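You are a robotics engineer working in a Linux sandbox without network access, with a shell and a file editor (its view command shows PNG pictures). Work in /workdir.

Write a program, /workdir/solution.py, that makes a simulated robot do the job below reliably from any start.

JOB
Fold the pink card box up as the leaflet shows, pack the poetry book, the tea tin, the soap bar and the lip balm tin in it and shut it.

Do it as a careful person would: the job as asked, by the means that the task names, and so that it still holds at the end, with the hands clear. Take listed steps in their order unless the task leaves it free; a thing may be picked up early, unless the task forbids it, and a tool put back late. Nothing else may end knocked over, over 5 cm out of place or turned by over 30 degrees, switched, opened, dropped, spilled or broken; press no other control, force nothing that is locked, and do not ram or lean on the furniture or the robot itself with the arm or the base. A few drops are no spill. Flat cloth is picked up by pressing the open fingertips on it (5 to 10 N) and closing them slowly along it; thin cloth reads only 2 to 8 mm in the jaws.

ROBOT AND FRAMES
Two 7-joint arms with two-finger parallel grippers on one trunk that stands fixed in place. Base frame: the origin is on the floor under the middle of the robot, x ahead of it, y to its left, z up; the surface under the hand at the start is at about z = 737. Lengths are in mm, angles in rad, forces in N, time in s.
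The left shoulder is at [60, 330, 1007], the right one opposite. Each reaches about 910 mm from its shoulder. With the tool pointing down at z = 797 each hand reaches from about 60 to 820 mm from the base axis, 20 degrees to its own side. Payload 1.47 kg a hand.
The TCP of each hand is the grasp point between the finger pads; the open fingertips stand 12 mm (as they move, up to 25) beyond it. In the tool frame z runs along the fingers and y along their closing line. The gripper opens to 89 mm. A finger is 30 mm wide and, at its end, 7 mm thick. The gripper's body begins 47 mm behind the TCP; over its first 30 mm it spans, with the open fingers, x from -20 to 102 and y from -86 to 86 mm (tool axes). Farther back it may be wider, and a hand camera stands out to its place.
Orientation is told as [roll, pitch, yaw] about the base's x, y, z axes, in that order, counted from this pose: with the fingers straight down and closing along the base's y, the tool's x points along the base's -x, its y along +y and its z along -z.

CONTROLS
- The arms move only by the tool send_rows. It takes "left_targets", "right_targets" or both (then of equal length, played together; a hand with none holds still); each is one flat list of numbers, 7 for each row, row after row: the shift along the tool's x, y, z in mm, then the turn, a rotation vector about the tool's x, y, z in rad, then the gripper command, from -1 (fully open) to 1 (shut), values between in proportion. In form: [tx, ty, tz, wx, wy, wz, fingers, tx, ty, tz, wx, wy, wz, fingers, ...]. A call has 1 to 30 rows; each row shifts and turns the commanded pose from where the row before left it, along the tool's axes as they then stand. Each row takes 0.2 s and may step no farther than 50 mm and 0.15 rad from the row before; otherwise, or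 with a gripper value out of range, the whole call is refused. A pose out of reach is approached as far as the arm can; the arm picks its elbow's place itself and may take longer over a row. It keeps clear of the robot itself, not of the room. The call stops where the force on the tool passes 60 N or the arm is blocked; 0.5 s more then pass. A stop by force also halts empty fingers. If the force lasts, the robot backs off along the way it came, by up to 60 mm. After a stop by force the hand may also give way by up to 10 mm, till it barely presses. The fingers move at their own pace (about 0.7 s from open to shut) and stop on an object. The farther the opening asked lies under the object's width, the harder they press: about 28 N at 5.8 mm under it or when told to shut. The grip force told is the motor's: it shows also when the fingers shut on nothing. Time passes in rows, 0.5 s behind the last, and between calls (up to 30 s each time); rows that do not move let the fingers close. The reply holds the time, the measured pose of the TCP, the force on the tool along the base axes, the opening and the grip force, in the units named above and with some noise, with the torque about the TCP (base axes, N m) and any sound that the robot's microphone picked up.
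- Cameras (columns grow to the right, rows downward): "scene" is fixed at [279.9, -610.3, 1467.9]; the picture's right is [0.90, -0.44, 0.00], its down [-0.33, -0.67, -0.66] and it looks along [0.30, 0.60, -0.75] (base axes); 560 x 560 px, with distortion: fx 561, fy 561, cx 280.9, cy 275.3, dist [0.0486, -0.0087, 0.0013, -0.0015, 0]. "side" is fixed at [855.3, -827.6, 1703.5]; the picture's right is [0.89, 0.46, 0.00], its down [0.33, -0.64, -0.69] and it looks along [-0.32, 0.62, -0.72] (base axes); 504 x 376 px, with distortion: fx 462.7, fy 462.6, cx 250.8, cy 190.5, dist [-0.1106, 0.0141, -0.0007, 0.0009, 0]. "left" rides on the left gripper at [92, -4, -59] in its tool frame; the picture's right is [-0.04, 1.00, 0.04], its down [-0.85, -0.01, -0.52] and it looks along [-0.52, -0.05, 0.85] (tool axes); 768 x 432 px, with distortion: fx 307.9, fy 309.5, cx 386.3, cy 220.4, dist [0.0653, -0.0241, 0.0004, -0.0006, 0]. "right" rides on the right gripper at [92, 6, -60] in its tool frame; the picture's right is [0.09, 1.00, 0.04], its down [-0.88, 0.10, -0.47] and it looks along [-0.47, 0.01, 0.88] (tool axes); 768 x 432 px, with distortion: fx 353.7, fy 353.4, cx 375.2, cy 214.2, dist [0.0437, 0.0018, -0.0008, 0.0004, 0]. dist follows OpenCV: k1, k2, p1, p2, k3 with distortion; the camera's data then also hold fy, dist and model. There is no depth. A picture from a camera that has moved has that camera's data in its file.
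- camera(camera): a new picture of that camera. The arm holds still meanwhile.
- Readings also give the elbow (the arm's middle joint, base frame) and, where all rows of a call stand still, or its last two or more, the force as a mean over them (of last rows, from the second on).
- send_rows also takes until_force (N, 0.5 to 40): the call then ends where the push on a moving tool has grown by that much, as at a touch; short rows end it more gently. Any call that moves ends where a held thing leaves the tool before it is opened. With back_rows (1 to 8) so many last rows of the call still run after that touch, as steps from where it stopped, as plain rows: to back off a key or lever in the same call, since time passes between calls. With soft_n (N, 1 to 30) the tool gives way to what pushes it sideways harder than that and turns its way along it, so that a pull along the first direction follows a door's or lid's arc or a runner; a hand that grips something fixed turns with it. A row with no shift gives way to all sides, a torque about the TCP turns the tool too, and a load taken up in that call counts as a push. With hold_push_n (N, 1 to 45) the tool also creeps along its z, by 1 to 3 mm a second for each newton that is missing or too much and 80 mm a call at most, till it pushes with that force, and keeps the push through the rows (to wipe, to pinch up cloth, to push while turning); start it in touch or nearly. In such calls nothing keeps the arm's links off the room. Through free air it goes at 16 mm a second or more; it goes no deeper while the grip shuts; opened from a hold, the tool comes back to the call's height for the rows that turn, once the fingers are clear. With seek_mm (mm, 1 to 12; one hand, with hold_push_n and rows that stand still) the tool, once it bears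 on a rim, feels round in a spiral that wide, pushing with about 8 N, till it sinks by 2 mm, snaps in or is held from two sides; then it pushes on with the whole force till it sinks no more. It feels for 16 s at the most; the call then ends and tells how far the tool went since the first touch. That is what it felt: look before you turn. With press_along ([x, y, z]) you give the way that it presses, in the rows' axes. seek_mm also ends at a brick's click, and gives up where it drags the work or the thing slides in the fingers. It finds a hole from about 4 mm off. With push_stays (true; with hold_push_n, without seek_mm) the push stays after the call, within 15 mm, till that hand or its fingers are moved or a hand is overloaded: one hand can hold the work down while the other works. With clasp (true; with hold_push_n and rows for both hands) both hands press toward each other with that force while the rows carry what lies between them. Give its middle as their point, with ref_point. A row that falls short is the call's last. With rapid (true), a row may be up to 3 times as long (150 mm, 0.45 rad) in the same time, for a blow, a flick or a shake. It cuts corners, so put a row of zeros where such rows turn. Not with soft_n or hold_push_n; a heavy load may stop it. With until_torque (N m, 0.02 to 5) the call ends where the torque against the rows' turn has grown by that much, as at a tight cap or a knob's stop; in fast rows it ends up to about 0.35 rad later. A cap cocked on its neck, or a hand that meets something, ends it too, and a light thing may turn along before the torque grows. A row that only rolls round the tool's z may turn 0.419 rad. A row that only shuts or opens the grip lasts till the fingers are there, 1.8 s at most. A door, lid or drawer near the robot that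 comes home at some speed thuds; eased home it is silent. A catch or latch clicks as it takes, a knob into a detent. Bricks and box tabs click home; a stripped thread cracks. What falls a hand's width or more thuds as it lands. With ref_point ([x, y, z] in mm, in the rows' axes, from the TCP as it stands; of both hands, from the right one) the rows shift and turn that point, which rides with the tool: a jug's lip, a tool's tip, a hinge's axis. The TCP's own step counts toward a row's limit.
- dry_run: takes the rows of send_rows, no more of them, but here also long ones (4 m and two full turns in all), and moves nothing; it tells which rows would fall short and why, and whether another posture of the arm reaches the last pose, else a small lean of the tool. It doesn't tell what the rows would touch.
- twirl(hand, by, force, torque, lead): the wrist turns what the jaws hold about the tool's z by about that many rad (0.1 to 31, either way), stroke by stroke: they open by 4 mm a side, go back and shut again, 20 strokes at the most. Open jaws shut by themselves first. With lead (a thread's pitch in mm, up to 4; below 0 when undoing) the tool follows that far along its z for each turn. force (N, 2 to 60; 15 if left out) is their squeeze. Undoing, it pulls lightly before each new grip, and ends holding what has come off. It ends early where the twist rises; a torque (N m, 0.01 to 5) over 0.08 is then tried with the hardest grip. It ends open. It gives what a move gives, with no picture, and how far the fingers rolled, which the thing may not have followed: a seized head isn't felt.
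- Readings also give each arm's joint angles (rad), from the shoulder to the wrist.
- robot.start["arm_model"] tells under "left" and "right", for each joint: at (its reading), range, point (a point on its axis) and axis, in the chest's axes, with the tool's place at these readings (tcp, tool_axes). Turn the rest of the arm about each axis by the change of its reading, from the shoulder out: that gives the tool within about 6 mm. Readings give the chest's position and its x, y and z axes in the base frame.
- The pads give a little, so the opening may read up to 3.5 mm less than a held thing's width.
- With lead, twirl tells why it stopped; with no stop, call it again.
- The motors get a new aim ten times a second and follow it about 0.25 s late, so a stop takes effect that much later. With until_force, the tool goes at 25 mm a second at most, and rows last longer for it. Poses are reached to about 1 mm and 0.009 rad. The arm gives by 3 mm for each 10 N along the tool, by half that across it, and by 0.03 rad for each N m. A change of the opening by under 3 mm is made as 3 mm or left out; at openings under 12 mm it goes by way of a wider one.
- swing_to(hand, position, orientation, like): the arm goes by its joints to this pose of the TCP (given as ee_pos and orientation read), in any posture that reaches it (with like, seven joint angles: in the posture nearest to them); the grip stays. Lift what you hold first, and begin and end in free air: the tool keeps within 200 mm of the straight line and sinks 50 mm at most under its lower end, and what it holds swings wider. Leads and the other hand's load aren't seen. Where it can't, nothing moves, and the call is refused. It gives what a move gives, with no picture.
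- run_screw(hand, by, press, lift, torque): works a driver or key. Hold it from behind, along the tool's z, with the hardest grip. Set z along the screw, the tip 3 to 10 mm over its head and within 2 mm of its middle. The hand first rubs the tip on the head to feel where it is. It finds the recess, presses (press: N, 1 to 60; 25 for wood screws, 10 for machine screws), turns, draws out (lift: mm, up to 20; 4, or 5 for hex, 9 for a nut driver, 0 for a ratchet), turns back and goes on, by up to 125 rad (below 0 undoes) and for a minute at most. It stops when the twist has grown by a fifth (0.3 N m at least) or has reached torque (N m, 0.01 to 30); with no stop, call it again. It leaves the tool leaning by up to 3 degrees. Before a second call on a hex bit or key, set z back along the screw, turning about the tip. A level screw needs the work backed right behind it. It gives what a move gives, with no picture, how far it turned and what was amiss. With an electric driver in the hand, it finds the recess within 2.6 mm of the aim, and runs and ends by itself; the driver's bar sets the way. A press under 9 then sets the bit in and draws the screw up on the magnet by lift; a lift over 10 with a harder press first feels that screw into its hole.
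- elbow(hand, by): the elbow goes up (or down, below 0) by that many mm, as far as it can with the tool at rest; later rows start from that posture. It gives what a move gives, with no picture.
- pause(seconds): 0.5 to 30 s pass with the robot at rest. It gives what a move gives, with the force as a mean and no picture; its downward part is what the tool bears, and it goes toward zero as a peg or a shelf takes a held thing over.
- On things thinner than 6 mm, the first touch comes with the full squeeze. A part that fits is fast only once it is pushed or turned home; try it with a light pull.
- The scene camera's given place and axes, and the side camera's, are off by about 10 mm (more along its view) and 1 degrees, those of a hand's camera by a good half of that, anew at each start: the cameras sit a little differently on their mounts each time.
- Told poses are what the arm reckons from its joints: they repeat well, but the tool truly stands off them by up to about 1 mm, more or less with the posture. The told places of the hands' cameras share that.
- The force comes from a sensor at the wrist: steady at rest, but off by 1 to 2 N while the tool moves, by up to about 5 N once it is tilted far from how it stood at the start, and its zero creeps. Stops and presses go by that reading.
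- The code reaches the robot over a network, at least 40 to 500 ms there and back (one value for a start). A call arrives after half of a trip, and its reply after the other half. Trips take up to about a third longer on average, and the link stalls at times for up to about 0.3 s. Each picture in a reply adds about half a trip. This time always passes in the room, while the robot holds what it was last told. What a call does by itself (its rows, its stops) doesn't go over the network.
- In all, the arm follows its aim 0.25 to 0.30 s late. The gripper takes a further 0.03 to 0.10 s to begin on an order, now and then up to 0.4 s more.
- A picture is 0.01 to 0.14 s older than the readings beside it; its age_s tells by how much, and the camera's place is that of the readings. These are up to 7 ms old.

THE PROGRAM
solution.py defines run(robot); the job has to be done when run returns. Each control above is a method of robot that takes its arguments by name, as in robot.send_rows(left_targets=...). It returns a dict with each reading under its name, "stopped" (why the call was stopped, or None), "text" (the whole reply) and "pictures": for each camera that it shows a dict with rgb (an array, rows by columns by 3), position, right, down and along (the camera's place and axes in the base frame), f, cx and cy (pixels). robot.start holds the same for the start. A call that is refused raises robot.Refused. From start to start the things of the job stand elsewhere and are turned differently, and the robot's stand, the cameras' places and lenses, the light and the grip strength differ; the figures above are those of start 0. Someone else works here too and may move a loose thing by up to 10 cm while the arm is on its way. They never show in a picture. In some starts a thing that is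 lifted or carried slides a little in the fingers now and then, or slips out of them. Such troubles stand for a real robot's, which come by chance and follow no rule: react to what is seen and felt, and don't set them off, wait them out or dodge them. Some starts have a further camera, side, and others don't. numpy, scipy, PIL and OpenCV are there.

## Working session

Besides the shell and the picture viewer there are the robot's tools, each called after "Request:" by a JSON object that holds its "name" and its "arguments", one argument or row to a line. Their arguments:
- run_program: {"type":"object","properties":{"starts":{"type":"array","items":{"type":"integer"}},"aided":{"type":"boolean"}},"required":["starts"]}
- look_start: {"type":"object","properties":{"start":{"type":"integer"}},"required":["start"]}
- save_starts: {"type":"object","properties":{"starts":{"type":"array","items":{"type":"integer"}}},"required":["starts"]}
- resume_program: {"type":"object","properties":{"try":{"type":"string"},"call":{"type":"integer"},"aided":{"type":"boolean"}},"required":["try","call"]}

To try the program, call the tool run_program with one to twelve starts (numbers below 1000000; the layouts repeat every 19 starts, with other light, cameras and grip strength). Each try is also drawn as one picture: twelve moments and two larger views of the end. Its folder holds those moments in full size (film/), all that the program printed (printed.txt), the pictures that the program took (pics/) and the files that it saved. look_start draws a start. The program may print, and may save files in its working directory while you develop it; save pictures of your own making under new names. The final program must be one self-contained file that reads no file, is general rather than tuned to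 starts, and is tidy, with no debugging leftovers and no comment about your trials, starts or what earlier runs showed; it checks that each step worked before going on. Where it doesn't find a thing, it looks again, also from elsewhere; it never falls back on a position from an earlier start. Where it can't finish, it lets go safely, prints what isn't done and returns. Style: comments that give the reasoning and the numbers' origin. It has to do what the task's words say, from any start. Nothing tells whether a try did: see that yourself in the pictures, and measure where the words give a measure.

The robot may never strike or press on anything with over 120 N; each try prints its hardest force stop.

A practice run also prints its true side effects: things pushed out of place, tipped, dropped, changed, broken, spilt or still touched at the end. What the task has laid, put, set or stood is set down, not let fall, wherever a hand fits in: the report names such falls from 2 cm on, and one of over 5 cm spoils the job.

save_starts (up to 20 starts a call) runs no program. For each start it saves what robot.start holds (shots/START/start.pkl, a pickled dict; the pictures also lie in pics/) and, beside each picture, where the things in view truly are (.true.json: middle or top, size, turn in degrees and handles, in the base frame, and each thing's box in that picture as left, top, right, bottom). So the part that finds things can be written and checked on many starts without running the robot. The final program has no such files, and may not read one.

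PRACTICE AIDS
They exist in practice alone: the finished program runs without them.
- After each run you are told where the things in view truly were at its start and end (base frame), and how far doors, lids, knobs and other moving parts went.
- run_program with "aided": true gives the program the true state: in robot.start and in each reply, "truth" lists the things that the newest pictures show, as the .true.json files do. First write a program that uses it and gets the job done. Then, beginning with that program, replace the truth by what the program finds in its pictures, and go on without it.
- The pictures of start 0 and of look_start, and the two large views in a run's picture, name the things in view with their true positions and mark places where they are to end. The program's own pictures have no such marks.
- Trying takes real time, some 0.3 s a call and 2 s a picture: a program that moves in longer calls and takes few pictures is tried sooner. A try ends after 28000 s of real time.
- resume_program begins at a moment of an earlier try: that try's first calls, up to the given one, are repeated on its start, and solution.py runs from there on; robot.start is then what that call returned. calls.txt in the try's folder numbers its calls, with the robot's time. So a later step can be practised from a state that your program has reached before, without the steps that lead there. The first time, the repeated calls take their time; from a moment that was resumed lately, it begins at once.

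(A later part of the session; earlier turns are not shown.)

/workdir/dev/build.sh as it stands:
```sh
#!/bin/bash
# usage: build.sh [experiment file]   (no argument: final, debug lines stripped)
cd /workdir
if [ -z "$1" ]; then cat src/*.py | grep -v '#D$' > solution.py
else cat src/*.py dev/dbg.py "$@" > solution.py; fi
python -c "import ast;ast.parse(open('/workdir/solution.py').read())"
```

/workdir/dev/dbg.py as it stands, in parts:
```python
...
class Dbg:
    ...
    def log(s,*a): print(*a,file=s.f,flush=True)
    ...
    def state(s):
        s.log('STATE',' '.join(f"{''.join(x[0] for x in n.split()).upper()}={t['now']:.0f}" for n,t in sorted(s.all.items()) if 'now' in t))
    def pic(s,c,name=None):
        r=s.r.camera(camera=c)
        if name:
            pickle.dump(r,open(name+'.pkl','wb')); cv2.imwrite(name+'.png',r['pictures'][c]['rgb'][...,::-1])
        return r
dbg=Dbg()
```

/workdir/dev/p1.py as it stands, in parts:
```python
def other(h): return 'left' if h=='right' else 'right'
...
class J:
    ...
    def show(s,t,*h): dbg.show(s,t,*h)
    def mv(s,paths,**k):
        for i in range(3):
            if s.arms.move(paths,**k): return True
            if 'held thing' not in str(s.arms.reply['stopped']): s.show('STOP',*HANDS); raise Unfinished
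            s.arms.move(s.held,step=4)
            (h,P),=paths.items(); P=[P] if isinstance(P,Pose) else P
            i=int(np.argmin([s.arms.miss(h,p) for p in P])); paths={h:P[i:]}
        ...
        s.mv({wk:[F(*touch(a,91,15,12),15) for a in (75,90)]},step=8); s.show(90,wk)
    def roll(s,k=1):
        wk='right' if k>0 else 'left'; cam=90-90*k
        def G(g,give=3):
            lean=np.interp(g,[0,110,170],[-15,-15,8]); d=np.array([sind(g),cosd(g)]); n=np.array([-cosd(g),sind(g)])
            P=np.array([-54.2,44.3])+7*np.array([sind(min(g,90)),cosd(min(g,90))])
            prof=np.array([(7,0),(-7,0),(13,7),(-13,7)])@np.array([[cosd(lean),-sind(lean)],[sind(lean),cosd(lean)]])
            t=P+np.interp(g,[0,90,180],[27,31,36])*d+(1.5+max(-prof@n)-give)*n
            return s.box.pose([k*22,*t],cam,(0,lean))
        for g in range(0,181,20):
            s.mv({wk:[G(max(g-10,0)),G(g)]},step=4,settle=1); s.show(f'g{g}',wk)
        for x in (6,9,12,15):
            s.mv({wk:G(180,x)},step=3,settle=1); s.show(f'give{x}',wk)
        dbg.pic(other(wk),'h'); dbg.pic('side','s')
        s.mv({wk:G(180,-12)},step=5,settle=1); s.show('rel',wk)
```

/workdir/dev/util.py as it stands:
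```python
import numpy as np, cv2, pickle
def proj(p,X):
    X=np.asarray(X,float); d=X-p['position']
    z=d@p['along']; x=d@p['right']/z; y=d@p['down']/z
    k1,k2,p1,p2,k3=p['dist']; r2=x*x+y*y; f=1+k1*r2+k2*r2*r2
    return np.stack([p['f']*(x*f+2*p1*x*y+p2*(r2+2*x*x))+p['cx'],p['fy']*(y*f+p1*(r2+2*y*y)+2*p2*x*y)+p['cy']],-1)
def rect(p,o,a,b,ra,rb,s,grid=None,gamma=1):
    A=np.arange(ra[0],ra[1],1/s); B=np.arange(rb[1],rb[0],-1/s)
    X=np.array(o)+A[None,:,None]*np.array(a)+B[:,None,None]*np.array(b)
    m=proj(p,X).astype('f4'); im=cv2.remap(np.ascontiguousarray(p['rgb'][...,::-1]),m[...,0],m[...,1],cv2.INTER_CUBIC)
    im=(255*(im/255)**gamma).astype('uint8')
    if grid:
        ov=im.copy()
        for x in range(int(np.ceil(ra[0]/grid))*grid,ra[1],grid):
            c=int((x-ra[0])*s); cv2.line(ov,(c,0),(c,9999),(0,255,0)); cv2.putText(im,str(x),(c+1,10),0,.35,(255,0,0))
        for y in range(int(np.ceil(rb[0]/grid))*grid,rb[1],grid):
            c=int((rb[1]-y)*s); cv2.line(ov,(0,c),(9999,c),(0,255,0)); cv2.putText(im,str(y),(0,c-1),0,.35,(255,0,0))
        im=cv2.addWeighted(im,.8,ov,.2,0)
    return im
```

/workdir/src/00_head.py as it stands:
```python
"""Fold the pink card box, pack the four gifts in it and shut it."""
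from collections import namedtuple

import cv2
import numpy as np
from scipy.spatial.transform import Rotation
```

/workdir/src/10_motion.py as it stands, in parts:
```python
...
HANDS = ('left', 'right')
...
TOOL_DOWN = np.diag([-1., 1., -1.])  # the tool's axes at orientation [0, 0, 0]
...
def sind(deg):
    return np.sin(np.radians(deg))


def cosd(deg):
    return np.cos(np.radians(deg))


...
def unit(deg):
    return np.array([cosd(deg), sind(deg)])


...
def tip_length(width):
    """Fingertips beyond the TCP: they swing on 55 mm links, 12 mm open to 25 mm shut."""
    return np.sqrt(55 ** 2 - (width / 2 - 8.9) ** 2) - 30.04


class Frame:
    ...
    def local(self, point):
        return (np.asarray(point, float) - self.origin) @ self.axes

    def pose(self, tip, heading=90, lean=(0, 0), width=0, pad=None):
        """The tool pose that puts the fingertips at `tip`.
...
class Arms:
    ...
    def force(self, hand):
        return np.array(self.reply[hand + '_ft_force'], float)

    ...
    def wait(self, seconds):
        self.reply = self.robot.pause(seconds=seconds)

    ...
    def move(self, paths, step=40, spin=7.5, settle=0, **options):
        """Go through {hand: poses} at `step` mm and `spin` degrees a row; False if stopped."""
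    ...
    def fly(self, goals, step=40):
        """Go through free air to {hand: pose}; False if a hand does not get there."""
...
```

Request:
{"name": "resume_program", "arguments": {
  "try": "014_start14",
  "call": 45,
  "aided": true
}}

```text
start 14: the program ran to its end; ended at 188 s after 37 calls; force stops 0; side effects: reader box is still touched; picture: runs/015_start14/film.png
truly, at the start (base frame, mm): pink card box middle [434.0, 17.0, 733.0], turned -95.0 degrees; poetry book middle [488.0, -271.0, 740.0], turned -93.0 degrees; pink card box inside top [435.0, 17.0, 735.0], turned -95.0 degrees; tea tin middle [659.0, 208.0, 740.0], turned 95.0 degrees; soap bar middle [429.0, 266.0, 740.0], turned -145.0 degrees; lip balm tin middle [322.0, -209.0, 740.0], turned -20.0 degrees; pink card box right back ear middle [497.0, -117.0, 733.0], turned to 0.0 degrees (shut 90.0, open 0.0); pink card box right lid wing middle [571.0, -113.0, 733.0], turned to 0.0 degrees (shut 90.0, open 0.0); small bulb middle [466.0, -440.0, 756.0], turned -142.0 degrees; pink card box right side middle [422.0, -110.0, 733.0], turned to 0.0 degrees (shut 90.0, open 0.0); pink card box left side middle [445.0, 145.0, 733.0], turned to 0.0 degrees (shut 90.0, open 0.0); pink card box left back ear middle [520.0, 138.0, 733.0], turned to 0.0 degrees (shut 90.0, open 0.0); pink card box left front ear middle [368.0, 152.0, 733.0], turned to -0.0 degrees (shut 90.0, open 0.0); battery middle [493.0, -475.0, 749.0], turned -142.0 degrees; pink card box right front ear middle [345.0, -103.0, 733.0], turned to -0.0 degrees (shut 90.0, open 0.0); pink card box left lid wing middle [592.0, 121.0, 733.0], turned to 0.0 degrees (shut 90.0, open 0.0)
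truly, at the end (base frame, mm): pink card box middle [448.0, 13.0, 733.0], turned -92.0 degrees; poetry book middle [488.0, -271.0, 740.0], turned -93.0 degrees; pink card box inside top [449.0, 13.0, 735.0], turned -92.0 degrees; tea tin middle [659.0, 208.0, 740.0], turned 95.0 degrees; soap bar middle [429.0, 266.0, 740.0], turned -145.0 degrees; lip balm tin middle [322.0, -209.0, 740.0], turned -20.0 degrees; pink card box inner wall middle [323.0, 19.0, 739.0], turned to -0.9 degrees (shut 90.0, open 0.0); pink card box wall top middle [347.0, 18.0, 737.0], turned to 0.4 degrees (shut 90.0, open 0.0); pink card box front wall middle [372.0, 17.0, 735.0], turned to 5.0 degrees (shut 90.0, open 0.0); pink card box left back ear middle [507.0, 104.0, 762.0], turned to 79.2 degrees (shut 90.0, open 0.0); pink card box left side middle [453.0, 129.0, 753.0], turned to 66.2 degrees (shut 90.0, open 0.0); pink card box back wall middle [523.0, 10.0, 733.0], turned to 0.0 degrees (shut 90.0, open 0.0); pink card box left front ear middle [395.0, 107.0, 763.0], turned to 77.5 degrees (shut 90.0, open 0.0); pink card box right front ear middle [387.0, -72.0, 762.0], turned to 77.2 degrees (shut 90.0, open 0.0); pink card box lid middle [594.0, 7.0, 733.0], turned to -0.0 degrees (shut 90.0, open 0.0); pink card box right side middle [443.0, -100.0, 754.0], turned to 71.3 degrees (shut 90.0, open 0.0)
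truly, parts that move: pink card box right back ear turns from 90 (shut) to 0 (open) degrees: 0 at the start, 0 to 136.6 on the way, 79.3 at the end; pink card box right lid wing turns from 90 (shut) to 0 (open) degrees: 0 at the start, 0 to 0 on the way, -0 at the end; pink card box right side turns from 90 (shut) to 0 (open) degrees: 0 at the start, 0 to 124.5 on the way, 71.3 at the end; pink card box left side turns from 90 (shut) to 0 (open) degrees: 0 at the start, 0 to 124.1 on the way, 66.2 at the end; pink card box left back ear turns from 90 (shut) to 0 (open) degrees: 0 at the start, 0 to 137.5 on the way, 79.2 at the end; pink card box left front ear turns from 90 (shut) to 0 (open) degrees: -0 at the start, -0 to 134.2 on the way, 77.5 at the end; pink card box right front ear turns from 90 (shut) to 0 (open) degrees: -0 at the start, -0 to 134.1 on the way, 77.2 at the end; pink card box left lid wing turns from 90 (shut) to 0 (open) degrees: 0 at the start, 0 to 0 on the way, 0 at the end
```

```bash
cd /workdir; cat $(ls -d runs/* | tail -1)/log.txt
```

```text
[4] hold l tip[-43.7 15.8 6.5] F[-3.5 -4.7 25.6] w0.0 LBE=79 LFE=78 LS=66 RFE=77 box[3.7 3.3 1.4] -95 0
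[7] in r tip[ 20. -99.7 1.6] F[ 0.5 -5.8 8. ] w89.2 RS=71 box[-0.1 1. 1.4] -95 0
[8] a3 r=87.8 in=2.5 up=1.2 box[-0.2 2. 1.4] -95 0
[9] a6 r=86.2 in=4.0 up=0.6 FW=4 box[-0.3 3. 1.4] -95 0
[10] a10 r=86.1 in=2.5 up=1.1 FW=6 IW=3 box[-0.3 3. 1.4] -95 0
[11] a14 r=84.4 in=4.9 up=0.8 FW=8 IW=5 WT=6 box[0.6 4.1 1.4] -95 0
[12] a18 r=84.9 in=3.0 up=1.0 FW=11 box[-0.3 4. 1.4] -95 0
[13] a24 r=83.5 in=-0.2 up=0.5 box[-0.3 4. 1.4] -95 0
[14] rel box[-0.3 4. 1.4] -95 0
[17] in r tip[ 19.8 -100.1 1.4] F[ 1.6 -10.5 10.2] w89.2 box[0. 0. 1.4] -95 0
[18] a3 r=85.8 in=5.8 up=-0.0 box[0.9 1.1 1.4] -94 0
[19] a6 r=85.6 in=5.9 up=0.5 FW=4 box[0.9 1.1 1.4] -94 0
[20] a10 r=85.3 in=5.4 up=0.6 FW=6 IW=3 WT=4 box[0.9 1.1 1.4] -94 0
[21] a14 r=84.5 in=6.6 up=0.1 FW=8 IW=5 WT=6 box[0.8 2.1 1.4] -94 0
[22] a18 r=84.9 in=4.7 up=0.8 FW=11 box[0.8 2.1 1.4] -94 0
[23] a24 r=83.1 in=6.8 up=-0.3 FW=13 IW=9 WT=10 box[0.8 2.1 1.4] -94 0
[24] a30 r=83.4 in=0.2 up=0.4 box[0.8 2.1 1.4] -94 0
[25] rel box[0.8 2.1 1.4] -94 0
[28] in r tip[ 20.2 -98.2 1.4] F[ 2.3 -14.5 12.1] w89.5 box[-1.1 1.9 1.4] -93 0
[29] a3 r=82.8 in=7.5 up=-0.2 FW=3 box[-1.2 2.9 1.4] -93 0
[30] a6 r=81.3 in=9.9 up=-0.3 FW=4 box[-1.3 3.9 1.4] -93 0
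[31] a10 r=82.2 in=9.6 up=-0.6 FW=6 WT=3 box[-1.3 3.9 1.4] -93 0
[32] a14 r=82.7 in=8.9 up=-0.9 FW=9 IW=4 WT=5 box[-1.3 3.9 1.4] -92 0
[33] a18 r=82.6 in=6.9 up=-0.9 FW=11 box[-1.3 3.9 1.4] -92 0
[34] a24 r=80.5 in=10.4 up=-2.0 IW=10 WT=11 box[-1.3 3.9 1.4] -92 0
[35] a30 r=81.8 in=7.1 up=-1.4 FW=18 box[-1.3 3.9 1.4] -92 0
[36] a40 r=79.6 in=8.3 up=-3.5 FW=24 IW=14 WT=16 box[-1.3 3.9 1.4] -92 0
[37] rel FW=5 box[-0.1 2. 1.4] -92 0
```

```bash
cd /workdir
cat > dev/e2.py <<'E'
def run(robot):
    s=J(robot); wk='right'; hinge=(22,-54.2); L=91.8; push=6; W=45
    n=unit(270); F=lambda r,h,phi=10: s.box.pose([*(hinge+r*n),h],0,phi*n,W,n)
    assert s.arms.fly({wk:F(L+6,12)}); f0=s.arms.force(wk)
    r=L-push/1.0
    s.mv({wk:[F(L+6,1),F(r,1)]},step=3,settle=1); s.show('in',wk)
    for a in (8,16,26,38,50,62,75):
        s.mv({wk:F(r*cosd(a)-1,r*sind(a),min(10+a/4,15))},step=5,settle=1)
        f=(s.arms.force(wk)-f0)@s.box.axes; fr=f[:2]@n*cosd(a)+f[2]*sind(a)
        s.show(f'a{a} r={r:.1f} in={f[:2]@n:.1f} up={-f[2]:.1f}')
        r=max(r+np.clip((fr-push)/1.0,-4,4),72)
    s.roll(); dbg.state()
E
dev/build.sh dev/p1.py dev/e2.py
```

```text
(no output)
```

Request:
{"name": "resume_program", "arguments": {
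  "try": "015_start14",
  "call": 82,
  "aided": true
}}

```text
start 14: the program crashed; ended at 219 s after 20 calls; force stops 1, the hardest at 63 N; side effects: reader box is still touched; reader box inner is still touched; picture: runs/016_start14/film.png
truly, at the start (base frame, mm): pink card box middle [434.0, 17.0, 733.0], turned -95.0 degrees; poetry book middle [488.0, -271.0, 740.0], turned -93.0 degrees; pink card box inside top [435.0, 17.0, 735.0], turned -95.0 degrees; tea tin middle [659.0, 208.0, 740.0], turned 95.0 degrees; soap bar middle [429.0, 266.0, 740.0], turned -145.0 degrees; lip balm tin middle [322.0, -209.0, 740.0], turned -20.0 degrees; pink card box right back ear middle [497.0, -117.0, 733.0], turned to 0.0 degrees (shut 90.0, open 0.0); pink card box right lid wing middle [571.0, -113.0, 733.0], turned to 0.0 degrees (shut 90.0, open 0.0); small bulb middle [466.0, -440.0, 756.0], turned -142.0 degrees; pink card box right side middle [422.0, -110.0, 733.0], turned to 0.0 degrees (shut 90.0, open 0.0); pink card box left side middle [445.0, 145.0, 733.0], turned to 0.0 degrees (shut 90.0, open 0.0); pink card box left back ear middle [520.0, 138.0, 733.0], turned to 0.0 degrees (shut 90.0, open 0.0); pink card box left front ear middle [368.0, 152.0, 733.0], turned to -0.0 degrees (shut 90.0, open 0.0); battery middle [493.0, -475.0, 749.0], turned -142.0 degrees; pink card box right front ear middle [345.0, -103.0, 733.0], turned to -0.0 degrees (shut 90.0, open 0.0); pink card box left lid wing middle [592.0, 121.0, 733.0], turned to 0.0 degrees (shut 90.0, open 0.0)
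truly, at the end (base frame, mm): pink card box middle [443.0, 13.0, 733.0], turned -94.0 degrees; poetry book middle [488.0, -271.0, 740.0], turned -93.0 degrees; pink card box inside top [444.0, 13.0, 735.0], turned -94.0 degrees; tea tin middle [659.0, 208.0, 740.0], turned 95.0 degrees; soap bar middle [429.0, 266.0, 740.0], turned -145.0 degrees; lip balm tin middle [322.0, -209.0, 740.0], turned -20.0 degrees; pink card box inner wall middle [432.0, 14.0, 782.0], turned to 1.7 degrees (shut 90.0, open 0.0); pink card box wall top middle [409.0, 15.0, 774.0], turned to 45.8 degrees (shut 90.0, open 0.0); pink card box left back ear middle [504.0, 109.0, 764.0], turned to 79.2 degrees (shut 90.0, open 0.0); pink card box left side middle [451.0, 132.0, 751.0], turned to 54.2 degrees (shut 90.0, open 0.0); pink card box left front ear middle [422.0, 122.0, 759.0], turned to 148.2 degrees (shut 90.0, open 0.0); pink card box front wall middle [397.0, 16.0, 753.0], turned to 113.6 degrees (shut 90.0, open 0.0); pink card box back wall middle [518.0, 8.0, 733.0], turned to 0.0 degrees (shut 90.0, open 0.0); pink card box right back ear middle [491.0, -90.0, 765.0], turned to 79.2 degrees (shut 90.0, open 0.0); pink card box right front ear middle [408.0, -92.0, 759.0], turned to 146.6 degrees (shut 90.0, open 0.0); pink card box right side middle [435.0, -106.0, 750.0], turned to 53.3 degrees (shut 90.0, open 0.0)
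truly, parts that move: pink card box right back ear turns from 90 (shut) to 0 (open) degrees: 0 at the start, 0 to 79.3 on the way, 79.2 at the end; pink card box right lid wing turns from 90 (shut) to 0 (open) degrees: 0 at the start, 0 to 0 on the way, 0 at the end; pink card box right side turns from 90 (shut) to 0 (open) degrees: 0 at the start, 0 to 71.3 on the way, 53.3 at the end; pink card box left side turns from 90 (shut) to 0 (open) degrees: 0 at the start, 0 to 66.2 on the way, 54.2 at the end; pink card box left back ear turns from 90 (shut) to 0 (open) degrees: 0 at the start, 0 to 80 on the way, 79.2 at the end; pink card box left front ear turns from 90 (shut) to 0 (open) degrees: -0 at the start, -0 to 165.3 on the way, 148.2 at the end; pink card box right front ear turns from 90 (shut) to 0 (open) degrees: -0 at the start, -0 to 161.7 on the way, 146.6 at the end; pink card box left lid wing turns from 90 (shut) to 0 (open) degrees: 0 at the start, 0 to 0 on the way, 0 at the end
Traceback (most recent call last):
  File "solution.py", line 322, in run
    s.roll(); dbg.state()
    ~~~~~~^^
  File "solution.py", line 306, in roll
    s.mv({wk:[G(max(g-10,0)),G(g)]},step=4,settle=1); s.show(f'g{g}',wk)
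    ~~~~^^^^^^^^^^^^^^^^^^^^^^^^^^^^^^^^^^^^^^^^^^^^
  File "solution.py", line 253, in mv
    if 'held thing' not in str(s.arms.reply['stopped']): s.show('STOP',*HANDS); raise Unfinished
                                                                                ^^^^^^^^^^^^^^^^
<run_path>.Unfinished
```

```bash
cd /workdir; cat $(ls -d runs/* | tail -1)/log.txt
```

```text
[3] in r tip[ 22.1 -121. 4.7] F[ 1.8 -7.2 2.3] w46.0 FW=5 LBE=79 LFE=78 LS=66 RFE=77 box[ 0. -1. 1.4] -92 0
[4] a8 r=85.8 in=6.8 up=-0.5 FW=10 WT=3 box[0. 0. 1.4] -92 0
[5] a16 r=86.6 in=4.0 up=-0.6 FW=15 IW=3 WT=5 box[0. 0. 1.4] -92 0
[6] a26 r=84.6 in=5.7 up=-1.0 FW=20 IW=7 WT=10 box[0. 0. 1.4] -92 0
[7] a38 r=84.2 in=5.5 up=-1.5 FW=29 IW=9 WT=13 box[0. 0. 1.4] -92 0
[8] a50 r=83.5 in=3.8 up=-1.1 FW=41 box[0. 0. 1.4] -92 0
[9] a62 r=80.8 in=2.7 up=-0.4 FW=54 RS=71 box[0. 0. 1.4] -92 0
[10] a75 r=76.8 in=2.9 up=-0.5 FW=69 IW=7 LFE=80 RFE=81 WT=10 box[0. 0. 1.4] -92 0
[11] g0 r tip[ 22. -64.2 77.6] F[ 0.1 -3.3 -0.7] w3.1 FW=84 IW=-5 LFE=87 RFE=87 RS=70 box[0. 0. 1.4] -92 0
[12] g20 r tip[ 22.3 -49.9 77.8] F[ 1.2 -7.8 1.9] w4.3 FW=97 IW=-10 LFE=108 RFE=112 WT=-4 box[-0. 1. 1.4] -92 0
[13] g40 r tip[ 22. -34.6 76.4] F[ 3. -8.2 9.7] w6.5 FW=108 LFE=146 LS=64 RBE=79 RFE=150 RS=65 box[-0. 1. 1.4] -92 0
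[14] g60 r tip[ 22. -20.5 73.9] F[ 3.6 -5.7 22. ] w9.6 FW=112 IW=-6 LFE=153 LS=61 RFE=154 RS=61 WT=5 box[-0. 1. 1.4] -92 0
[15] g80 r tip[21.7 -8.8 68.6] F[ 4.2 0.7 33.6] w10.8 FW=121 IW=-8 LFE=161 LS=50 RFE=162 RS=50 box[-0. 1. 1.4] -92 0
[16] g100 r tip[21.6 -2.4 65.1] F[ 4.6 6.5 41.4] w12.4 FW=123 IW=-4 LFE=165 RFE=160 RS=45 WT=10 box[-0. 1. 1.4] -92 0
[17] g120 r tip[21.6 -1. 55.2] F[ 1.6 10.6 36.8] w16.1 IW=5 LFE=163 RFE=152 RS=43 WT=24 box[-0.8 -4. 1.4] -93 0
[18] g140 r tip[21.6 -8.7 44.8] F[ 3.7 2.9 38.9] w24.8 FW=110 IW=6 LFE=145 RFE=144 RS=48 WT=54 box[ 0.2 -5. 1.4] -93 0
[19] g160 r tip[21.2 -8.4 45.4] F[ 4.9 8.6 52.1] w21.6 WT=56 box[ 0.2 -5. 1.4] -93 0
  [20] TEXT stopped in row 4 (right hand): the force on the tool passed its limit at 63 N (the readings are from after the stop); the commanded pose is now the measured one
[20] STOP l tip[-47.3 8.7 7.1] F[-1. -1.3 2.8] w0.0 r tip[21.8 -3.6 52.3] F[-0.4 2.4 10.4] w11.5 FW=114 LFE=148 LS=54 RFE=147 RS=53 WT=46 box[ 0.2 -5. 1.4] -94 0
```

```bash
cd /workdir && python - <<'E'
s=open('dev/p1.py').read()
i=s.index('    def roll')
s=s[:i]+'''    def roll(s,k=1):
        wk='right' if k>0 else 'left'; cam=90-90*k
        def G(g,give=4):
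            lean=np.interp(g,[0,110,170],[-15,-15,5]); d=np.array([sind(g),cosd(g)]); n=np.array([-cosd(g),sind(g)])
            P=np.array([-54.2,44.3])+7*np.array([sind(min(g*.7,90)),cosd(min(g*.7,90))])
            prof=np.array([(0,0),(-7,0),(-13,7)])@np.array([[cosd(lean),-sind(lean)],[sind(lean),cosd(lean)]])
            t=P+np.interp(g,[0,90,180],[30,33,36])*d+(1.5+max(-prof@n)-give)*n
            return s.box.pose([k*22,*t],cam,(0,lean),45 if g<115 else 0,(0,-1))
        for g in range(0,181,20):
            s.mv({wk:[G(max(g-10,0)),G(g)]},step=4,settle=1); s.show(f'g{g}',wk)
            if np.linalg.norm(s.arms.force(wk))>35: break
        else:
          for x in (8,12,16,20):
            s.mv({wk:G(180,x)},step=3,settle=1); s.show(f'give{x}',wk)
        dbg.pic(other(wk),'h'); dbg.pic(wk,'w'); dbg.pic('side','s')
        s.mv({wk:G(g,-12)},step=5,settle=1); s.show('rel',wk)
'''
open('dev/p1.py','w').write(s)
E
cat > dev/e2.py <<'E'
def run(robot):
    s=J(robot); s.roll(); dbg.state()
E
dev/build.sh dev/p1.py dev/e2.py
```

```text
(no output)
```

Request:
{"name": "resume_program", "arguments": {
  "try": "016_start14",
  "call": 92,
  "aided": true
}}

```text
start 14: the program crashed; ended at 217 s after 8 calls; force stops 0; side effects: reader box is still touched; reader box inner is still touched; picture: runs/017_start14/film.png
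truly, at the start (base frame, mm): pink card box middle [434.0, 17.0, 733.0], turned -95.0 degrees; poetry book middle [488.0, -271.0, 740.0], turned -93.0 degrees; pink card box inside top [435.0, 17.0, 735.0], turned -95.0 degrees; tea tin middle [659.0, 208.0, 740.0], turned 95.0 degrees; soap bar middle [429.0, 266.0, 740.0], turned -145.0 degrees; lip balm tin middle [322.0, -209.0, 740.0], turned -20.0 degrees; pink card box right back ear middle [497.0, -117.0, 733.0], turned to 0.0 degrees (shut 90.0, open 0.0); pink card box right lid wing middle [571.0, -113.0, 733.0], turned to 0.0 degrees (shut 90.0, open 0.0); small bulb middle [466.0, -440.0, 756.0], turned -142.0 degrees; pink card box right side middle [422.0, -110.0, 733.0], turned to 0.0 degrees (shut 90.0, open 0.0); pink card box left side middle [445.0, 145.0, 733.0], turned to 0.0 degrees (shut 90.0, open 0.0); pink card box left back ear middle [520.0, 138.0, 733.0], turned to 0.0 degrees (shut 90.0, open 0.0); pink card box left front ear middle [368.0, 152.0, 733.0], turned to -0.0 degrees (shut 90.0, open 0.0); battery middle [493.0, -475.0, 749.0], turned -142.0 degrees; pink card box right front ear middle [345.0, -103.0, 733.0], turned to -0.0 degrees (shut 90.0, open 0.0); pink card box left lid wing middle [592.0, 121.0, 733.0], turned to 0.0 degrees (shut 90.0, open 0.0)
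truly, at the end (base frame, mm): pink card box middle [445.0, 13.0, 733.0], turned -93.0 degrees; poetry book middle [488.0, -271.0, 740.0], turned -93.0 degrees; pink card box inside top [446.0, 13.0, 735.0], turned -93.0 degrees; tea tin middle [659.0, 208.0, 740.0], turned 95.0 degrees; soap bar middle [429.0, 266.0, 740.0], turned -145.0 degrees; lip balm tin middle [322.0, -209.0, 740.0], turned -20.0 degrees; pink card box inner wall middle [423.0, 14.0, 778.0], turned to 8.4 degrees (shut 90.0, open 0.0); pink card box wall top middle [399.0, 15.0, 777.0], turned to 71.3 degrees (shut 90.0, open 0.0); pink card box left back ear middle [504.0, 105.0, 763.0], turned to 79.2 degrees (shut 90.0, open 0.0); pink card box front wall middle [393.0, 15.0, 755.0], turned to 96.8 degrees (shut 90.0, open 0.0); pink card box left side middle [450.0, 129.0, 752.0], turned to 63.3 degrees (shut 90.0, open 0.0); pink card box left front ear middle [422.0, 117.0, 759.0], turned to 147.9 degrees (shut 90.0, open 0.0); pink card box back wall middle [520.0, 9.0, 733.0], turned to 0.0 degrees (shut 90.0, open 0.0); pink card box right front ear middle [412.0, -89.0, 759.0], turned to 148.0 degrees (shut 90.0, open 0.0); pink card box right back ear middle [495.0, -84.0, 763.0], turned to 79.2 degrees (shut 90.0, open 0.0); pink card box right side middle [439.0, -103.0, 752.0], turned to 63.4 degrees (shut 90.0, open 0.0)
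truly, parts that move: pink card box right back ear turns from 90 (shut) to 0 (open) degrees: 0 at the start, 0 to 79.3 on the way, 79.2 at the end; pink card box right lid wing turns from 90 (shut) to 0 (open) degrees: 0 at the start, 0 to 0 on the way, 0 at the end; pink card box right side turns from 90 (shut) to 0 (open) degrees: 0 at the start, 0 to 71.3 on the way, 63.4 at the end; pink card box left side turns from 90 (shut) to 0 (open) degrees: 0 at the start, 0 to 66.2 on the way, 63.3 at the end; pink card box left back ear turns from 90 (shut) to 0 (open) degrees: 0 at the start, 0 to 79.2 on the way, 79.2 at the end; pink card box left front ear turns from 90 (shut) to 0 (open) degrees: -0 at the start, -0 to 148.9 on the way, 147.9 at the end; pink card box right front ear turns from 90 (shut) to 0 (open) degrees: -0 at the start, -0 to 150.4 on the way, 148 at the end; pink card box left lid wing turns from 90 (shut) to 0 (open) degrees: 0 at the start, 0 to 0 on the way, 0 at the end
Traceback (most recent call last):
  File "solution.py", line 314, in run
    s=J(robot); s.roll(); dbg.state()
                ~~~~~~^^
  File "solution.py", line 306, in roll
    s.mv({wk:[G(max(g-10,0)),G(g)]},step=4,settle=1); s.show(f'g{g}',wk)
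    ~~~~^^^^^^^^^^^^^^^^^^^^^^^^^^^^^^^^^^^^^^^^^^^^
  File "solution.py", line 254, in mv
    s.arms.move(s.held,step=4)
    ~~~~~~~~~~~^^^^^^^^^^^^^^^
  File "solution.py", line 148, in move
    for hand, chain in self._sample(paths, step, spin).items()}
                       ~~~~~~~~~~~~^^^^^^^^^^^^^^^^^^^
  File "solution.py", line 122, in _sample
    for k in range(max(map(len, paths.values()))):
                   ~~~^^^^^^^^^^^^^^^^^^^^^^^^^^
ValueError: max() iterable argument is empty
```

```bash
cd /workdir; cat $(ls -d runs/* | tail -1)/log.txt
```

```text
[2] g0 r tip[ 22.3 -29.5 86.7] F[ 0.7 -2.3 -1. ] w45.1 FW=87 IW=6 LBE=79 LFE=88 LS=66 RBE=79 RFE=88 RS=70 WT=8 box[0. 0. 1.4] -92 0
[3] g20 r tip[ 22. -17.1 85.4] F[ 0.2 -2.1 1.1] w45.1 FW=95 LFE=102 RFE=104 box[0. 0. 1.4] -92 0
[4] g40 r tip[21.7 -6.4 80.6] F[ 0.5 -2.5 4.5] w45.1 FW=99 IW=11 LFE=115 RFE=120 WT=15 box[0. 0. 1.4] -92 0
[5] g60 r tip[22. 1.8 71.1] F[ 0.1 -2.5 3.8] w45.6 FW=107 IW=12 LFE=143 LS=64 RFE=148 RS=65 WT=19 box[0. 0. 1.4] -92 0
[6] g80 r tip[21.8 6.4 60.2] F[ 0.2 -2.6 3.7] w46.0 FW=109 LFE=146 LS=62 RS=63 WT=34 box[0. 0. 1.4] -92 0
[7] g100 r tip[21.9 7.6 49.4] F[ 0.2 -3.5 3.8] w46.4 FW=111 LFE=149 LS=60 RFE=150 RS=61 WT=46 box[0. 0. 1.4] -92 0
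  [8] TEXT stopped in row 10 (right hand): the held thing left the tool; the commanded pose is now the measured one
```

```bash
cd /workdir && python -c "
import cv2
im=cv2.imread('runs/017_start14/film.png')[600:]; cv2.imwrite('/tmp/v.png',im)"
```

```text
(no output)
```

View /tmp/v.png

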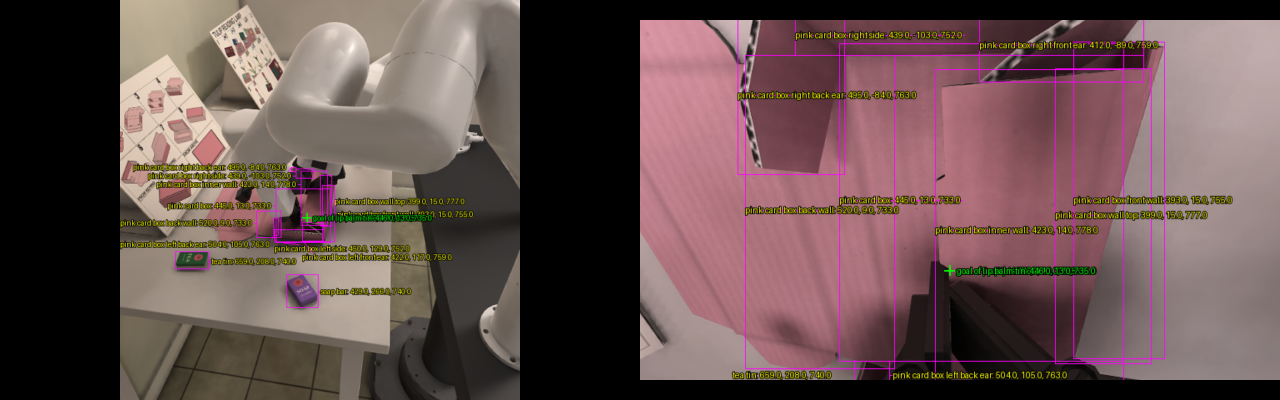

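```bash
cd /workdir && cat > dev/e2.py <<'E'
def run(robot):
    s=J(robot); s.show('now',*HANDS); dbg.pic('left','h'); dbg.state(); dbg.pic('right','w'); dbg.state()
    for n in ('front wall','wall top','inner wall'): dbg.log(n,s.box.local(dbg.all[n]['centre']),s.box.local(dbg.all[n]['pivot']))
    dbg.log(s.arms.reply['text'])
E
dev/build.sh dev/p1.py dev/e2.py
```

```text
(no output)
```

Request:
{"name": "resume_program", "arguments": {
  "try": "017_start14",
  "call": 99,
  "aided": true
}}

```text
start 14: the program ran to its end; ended at 214 s after 3 calls; force stops 0; side effects: reader box is still touched; reader box inner is still touched; picture: runs/018_start14/film.png
truly, at the start (base frame, mm): pink card box middle [434.0, 17.0, 733.0], turned -95.0 degrees; poetry book middle [488.0, -271.0, 740.0], turned -93.0 degrees; pink card box inside top [435.0, 17.0, 735.0], turned -95.0 degrees; tea tin middle [659.0, 208.0, 740.0], turned 95.0 degrees; soap bar middle [429.0, 266.0, 740.0], turned -145.0 degrees; lip balm tin middle [322.0, -209.0, 740.0], turned -20.0 degrees; pink card box right back ear middle [497.0, -117.0, 733.0], turned to 0.0 degrees (shut 90.0, open 0.0); pink card box right lid wing middle [571.0, -113.0, 733.0], turned to 0.0 degrees (shut 90.0, open 0.0); small bulb middle [466.0, -440.0, 756.0], turned -142.0 degrees; pink card box right side middle [422.0, -110.0, 733.0], turned to 0.0 degrees (shut 90.0, open 0.0); pink card box left side middle [445.0, 145.0, 733.0], turned to 0.0 degrees (shut 90.0, open 0.0); pink card box left back ear middle [520.0, 138.0, 733.0], turned to 0.0 degrees (shut 90.0, open 0.0); pink card box left front ear middle [368.0, 152.0, 733.0], turned to -0.0 degrees (shut 90.0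, open 0.0); battery middle [493.0, -475.0, 749.0], turned -142.0 degrees; pink card box right front ear middle [345.0, -103.0, 733.0], turned to -0.0 degrees (shut 90.0, open 0.0); pink card box left lid wing middle [592.0, 121.0, 733.0], turned to 0.0 degrees (shut 90.0, open 0.0)
truly, at the end (base frame, mm): pink card box middle [448.0, 13.0, 733.0], turned -92.0 degrees; poetry book middle [488.0, -271.0, 740.0], turned -93.0 degrees; pink card box inside top [450.0, 13.0, 735.0], turned -92.0 degrees; tea tin middle [659.0, 208.0, 740.0], turned 95.0 degrees; soap bar middle [429.0, 266.0, 740.0], turned -145.0 degrees; lip balm tin middle [322.0, -209.0, 740.0], turned -20.0 degrees; pink card box inner wall middle [436.0, 14.0, 780.0], turned to 11.8 degrees (shut 90.0, open 0.0); pink card box wall top middle [412.0, 15.0, 775.0], turned to 46.0 degrees (shut 90.0, open 0.0); pink card box left back ear middle [507.0, 108.0, 764.0], turned to 79.2 degrees (shut 90.0, open 0.0); pink card box left side middle [452.0, 131.0, 752.0], turned to 59.4 degrees (shut 90.0, open 0.0); pink card box left front ear middle [424.0, 119.0, 759.0], turned to 148.8 degrees (shut 90.0, open 0.0); pink card box front wall middle [402.0, 15.0, 753.0], turned to 110.9 degrees (shut 90.0, open 0.0); pink card box back wall middle [524.0, 11.0, 733.0], turned to 0.0 degrees (shut 90.0, open 0.0); pink card box right front ear middle [417.0, -91.0, 759.0], turned to 149.7 degrees (shut 90.0, open 0.0); pink card box right back ear middle [500.0, -85.0, 764.0], turned to 79.3 degrees (shut 90.0, open 0.0); pink card box right side middle [444.0, -104.0, 752.0], turned to 59.8 degrees (shut 90.0, open 0.0)
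truly, parts that move: pink card box right back ear turns from 90 (shut) to 0 (open) degrees: 0 at the start, 0 to 79.3 on the way, 79.3 at the end; pink card box right lid wing turns from 90 (shut) to 0 (open) degrees: 0 at the start, 0 to 0 on the way, 0 at the end; pink card box right side turns from 90 (shut) to 0 (open) degrees: 0 at the start, 0 to 69.9 on the way, 59.8 at the end; pink card box left side turns from 90 (shut) to 0 (open) degrees: 0 at the start, 0 to 66.2 on the way, 59.4 at the end; pink card box left back ear turns from 90 (shut) to 0 (open) degrees: 0 at the start, 0 to 79.2 on the way, 79.2 at the end; pink card box left front ear turns from 90 (shut) to 0 (open) degrees: -0 at the start, -0 to 148.9 on the way, 148.8 at the end; pink card box right front ear turns from 90 (shut) to 0 (open) degrees: -0 at the start, -0 to 150.4 on the way, 149.7 at the end; pink card box left lid wing turns from 90 (shut) to 0 (open) degrees: 0 at the start, 0 to 0 on the way, 0 at the end
```

```bash
cd /workdir; R=$(ls -d runs/* | tail -1); cat $R/log.txt; python -c "
import cv2,numpy as np
cv2.imwrite('/tmp/v.png',(255*(np.hstack([cv2.imread('$R/'+n+'.png') for n in 'hw'])/255)**.6).astype('uint8'))"
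```

```text
[1] now l tip[-47.9 11.5 6.6] F[-1.2 3.2 21.6] w0.0 r tip[21.9 7.7 49.2] F[ 0.2 -3.5 3.8] w46.4 FW=111 IW=12 LBE=79 LFE=149 LS=60 RBE=79 RFE=150 RS=60 WT=46 box[0. 0. 1.4] -92 0
STATE BW=0 FW=111 IW=12 LBE=79 LFE=149 LS=60 RBE=79 RFE=150 RS=60 WT=46
STATE BW=0 FW=111 IW=12 LBE=79 LFE=149 LS=60 RBE=79 RFE=150 RS=60 WT=46
front wall [ -0.3 -46.   21.4] [  0.  -54.    1.4]
wall top [ -0.6 -36.   43.4] [ -0.5 -39.   41.4]
inner wall [ -0.5 -12.   48.4] [  0.2 -33.   44.4]
time: 213.6
left_ee_pos: [468.6, 66.1, 760.6]
left_orientation: [0.276, -0.284, 3.012]
left_ft_force: [3.2, 1.1, 21.6]
left_wrist_torque: [-0.14, -0.3, 0.05]
left_width: 0.0
left_grasp_force: 21.7
left_joint angles: [2.78, -0.735, -2.279, 2.004, -0.26, 0.833, 0.515]
left_elbow: [282.0, 371.0, 1200.9]
right_ee_pos: [448.9, -8.9, 803.1]
right_orientation: [-0.263, 0.003, 1.532]
right_ft_force: [-3.5, -0.1, 3.8]
right_wrist_torque: [-0.01, -0.03, 0.03]
right_width: 46.4
right_grasp_force: 2.1
right_joint angles: [2.005, 0.935, -1.307, 2.189, 1.107, 0.768, 1.651]
right_elbow: [3.0, -87.0, 1170.1]
right joints allow a turn about the tool's z of: [1.396, -5.76]
chest position: [-0.5, -0.2, 1007.0]
chest axes: [[1.0, 0.0, 0.0004], [0.0, 1.0, 0.0], [-0.0004, 0.0, 1.0]]
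```

View /tmp/v.png

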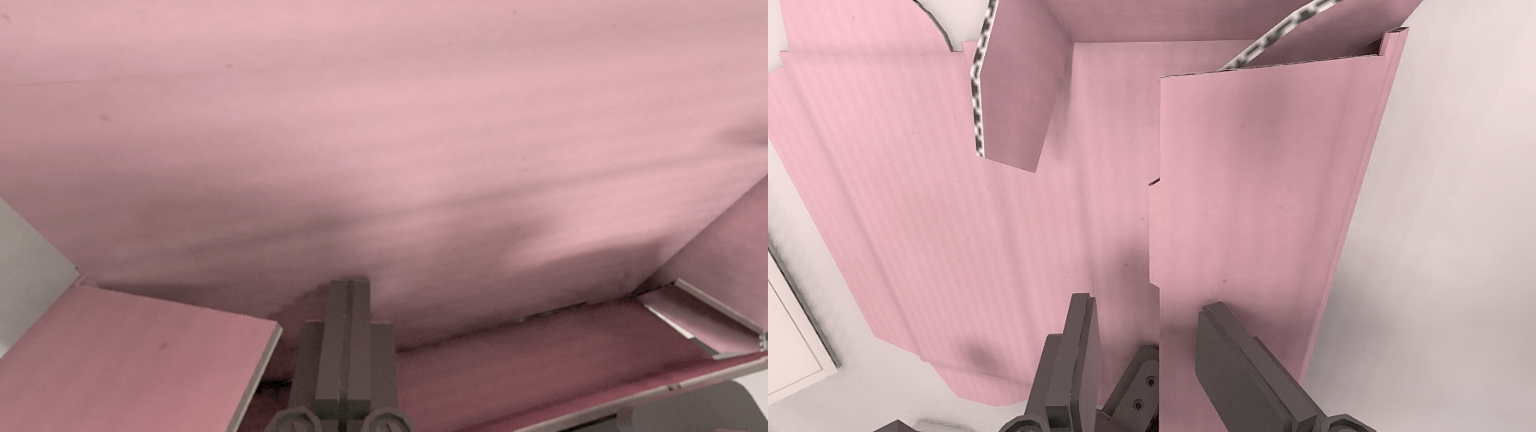

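```bash
cd /workdir && cat > /tmp/a.py <<'E'
import sys; sys.path.insert(0,'dev')
from util import *
exec(open('src/00_head.py').read()+open('src/10_motion.py').read())
p=pickle.load(open('runs/018_start14/w.pkl','rb'))['pictures']['right']
R=Rotation.from_euler('xyz',[-0.263, 0.003, 1.532]).as_matrix()@TOOL_DOWN; t=np.array([448.9,-8.9,803.1]); w=46.4; L=tip_length(w)
im=(255*(p['rgb'][...,::-1]/255)**.45).astype('uint8'); x0,y0,S=240,250,4
im=cv2.resize(im[y0:432,x0:580],None,fx=S,fy=S,interpolation=cv2.INTER_CUBIC)
for sg in(1,-1):
    P=np.array([(15,sg*w/2,L),(15,sg*(w/2+7),L),(-15,sg*(w/2+7),L),(-15,sg*w/2,L)])
    q=(proj(p,t+P@R.T)-[x0,y0]+.5)*S
    cv2.polylines(im,[q.astype('i4')],True,(0,255,0),1)
cv2.imwrite('/tmp/v.png',im)
E
python /tmp/a.py
```

```text
(no output)
```

View /tmp/v.png

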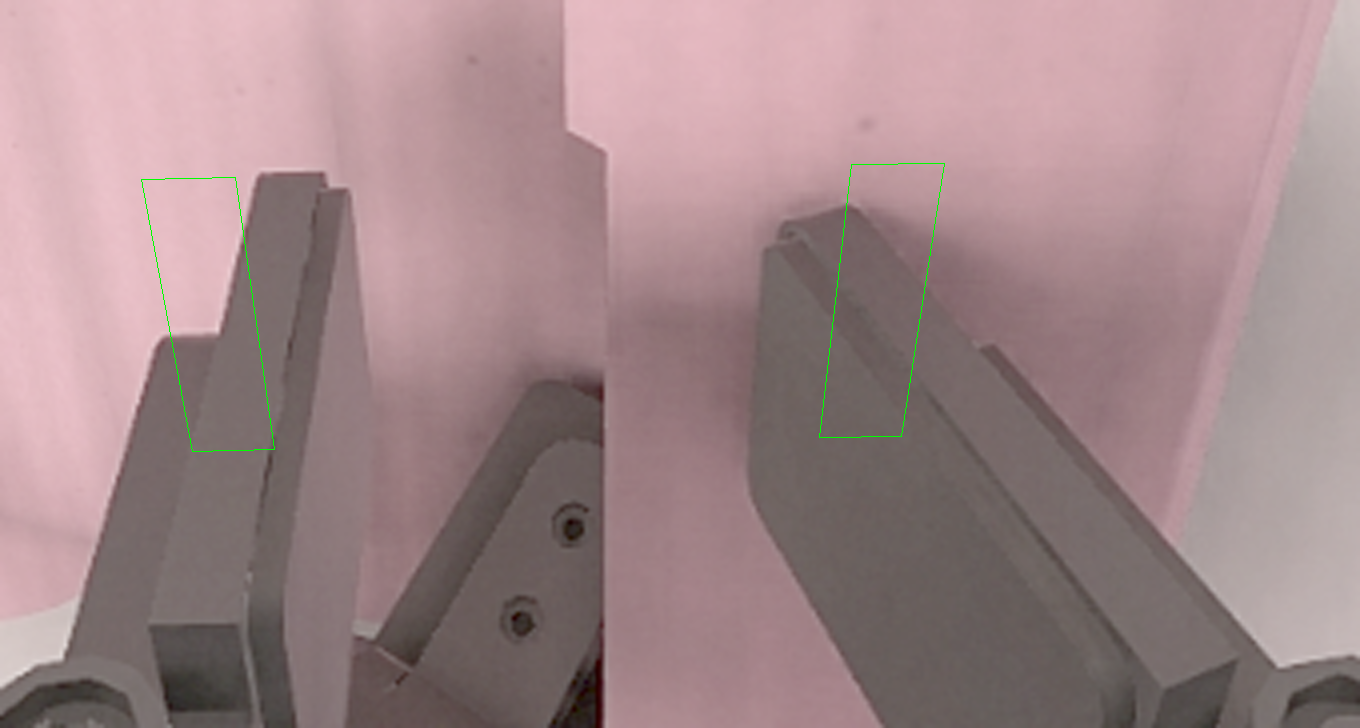

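```bash
cd /workdir
python - <<'E'
s=open('dev/p1.py').read()
i=s.index('    def roll')
s=s[:i]+'''    def wallpt(s,fw,g,r,off=0):
        d=lambda a:np.array([-cosd(a),sind(a)])
        return np.array([-54.2,1.5])+42.8*d(fw)+7*d(fw+min(g*.6,90))+r*d(fw+g)+off*d(fw+g-90)
    def crease(s,k=1):
        wk='right' if k>0 else 'left'; cam=90-90*k
        A=lambda U,fw,g,r,lean,W=30,off=-1: s.box.pose([k*U,*s.wallpt(fw,g,r,off)],cam,(0,lean),W,(0,-1))
        s.mv({wk:[A(22,78,14,27,-10),A(22,89,14,27,0)]},step=6); s.arms.wait(3); s.show('step4',wk)
        s.mv({wk:[A(22,70,5,24,-15),A(22,50,0,22,-25,off=10),A(22,40,0,22,-30,45,14),A(72,40,0,20,-30,45,14)]},step=12); s.show('rel',wk)
        s.mv({wk:[A(72,55,0,19,-30),A(72,72,8,19,-10,24)]},step=8); s.show('again',wk)
        s.mv({wk:[A(72,72,8,19,-10,12,0),A(72,72,8,19,-10,0,0)]},step=8,settle=3); s.show('pinch',wk)
        for fw,g in ((65,35),(55,60),(45,85),(35,108)):
            s.mv({wk:A(72,fw,g,19,fw+g-90,0,0)},step=8,spin=5,settle=1); s.show(f'{fw} {g}',wk)
        s.arms.wait(5); dbg.pic(wk,'w0'); dbg.pic('side')
        s.mv({wk:[A(72,fw,g,19,fw+g-90,0,0) for fw,g in ((42,80),(48,50))]},step=8,spin=5); s.show('back',wk)
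        C=lambda r:s.box.pose([k*72,*s.wallpt(48,50,r)],cam,(0,8),40)
        s.mv({wk:C(19)},settle=2); s.mv({wk:C(65)}); s.show('rel',wk)
    def roll(s,k=1):
        wk='right' if k>0 else 'left'; cam=90-90*k
        def G(fw,g,give=4,dr=0):
            a=fw+g-90; lean=np.interp(a,[0,110,170],[-15,-15,5]); n=np.array([-cosd(a),sind(a)])
            prof=np.array([(7,0),(-7,0),(-13,7),(13,7)])@np.array([[cosd(lean),-sind(lean)],[sind(lean),cosd(lean)]])
            return s.box.pose([k*22,*s.wallpt(fw,g,dr+np.interp(a,[0,90,180],[24,32,36]),1.5+max(-prof@n)-give)],cam,(0,lean))
        assert s.arms.fly({wk:G(48,50,-20,45)}); s.mv({wk:G(48,50,-20)})
        for P in ([(48,50,0),(60,60,1)],[(70,70,2)],[(80,85,3)],[(84,100)],[(86,115)],[(87,130)],[(88,145)],[(89,160)],[(90,172)],[(90,180)]):
            s.mv({wk:[G(*p) for p in P]},step=5,settle=1); s.show(f'{P[-1]}',wk)
            if np.linalg.norm(s.arms.force(wk))>35: break
        else:
          for x in (8,12,16,20):
            s.mv({wk:G(90,180,x)},step=3,settle=1); s.show(f'give{x}',wk)
        dbg.pic(other(wk),'h'); dbg.pic(wk,'w'); dbg.pic('side','s')
        s.mv({wk:G(*P[-1][:2],-12)},step=5,settle=1); s.show('rel',wk)
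'''
s=s.replace("s.arms.move(s.held,step=4)","s.held and s.arms.move(s.held,step=4)")
open('dev/p1.py','w').write(s)
E
cat > dev/e2.py <<'E'
def run(robot):
    s=J(robot); s.crease(); s.roll(); dbg.state()
E
dev/build.sh dev/p1.py dev/e2.py
cat > dev/last.sh <<'E'
#!/bin/bash
# print last log; join named pictures to /tmp/v.png
cd /workdir; R=$(ls -d runs/* | tail -1); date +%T; echo $R; cat $R/log.txt
[ -n "$1" ] && python -c "
import cv2,numpy as np,sys
I=[cv2.imread('$R/'+n+'.png') for n in sys.argv[1:]]; I=[cv2.resize(i,(i.shape[1]*360//i.shape[0],360),interpolation=cv2.INTER_AREA) for i in I if i is not None]
cv2.imwrite('/tmp/v.png',(255*(np.hstack(I)/255)**.65).astype('uint8'))" "$@"
true
E
chmod +x dev/last.sh
```

```text
(no output)
```

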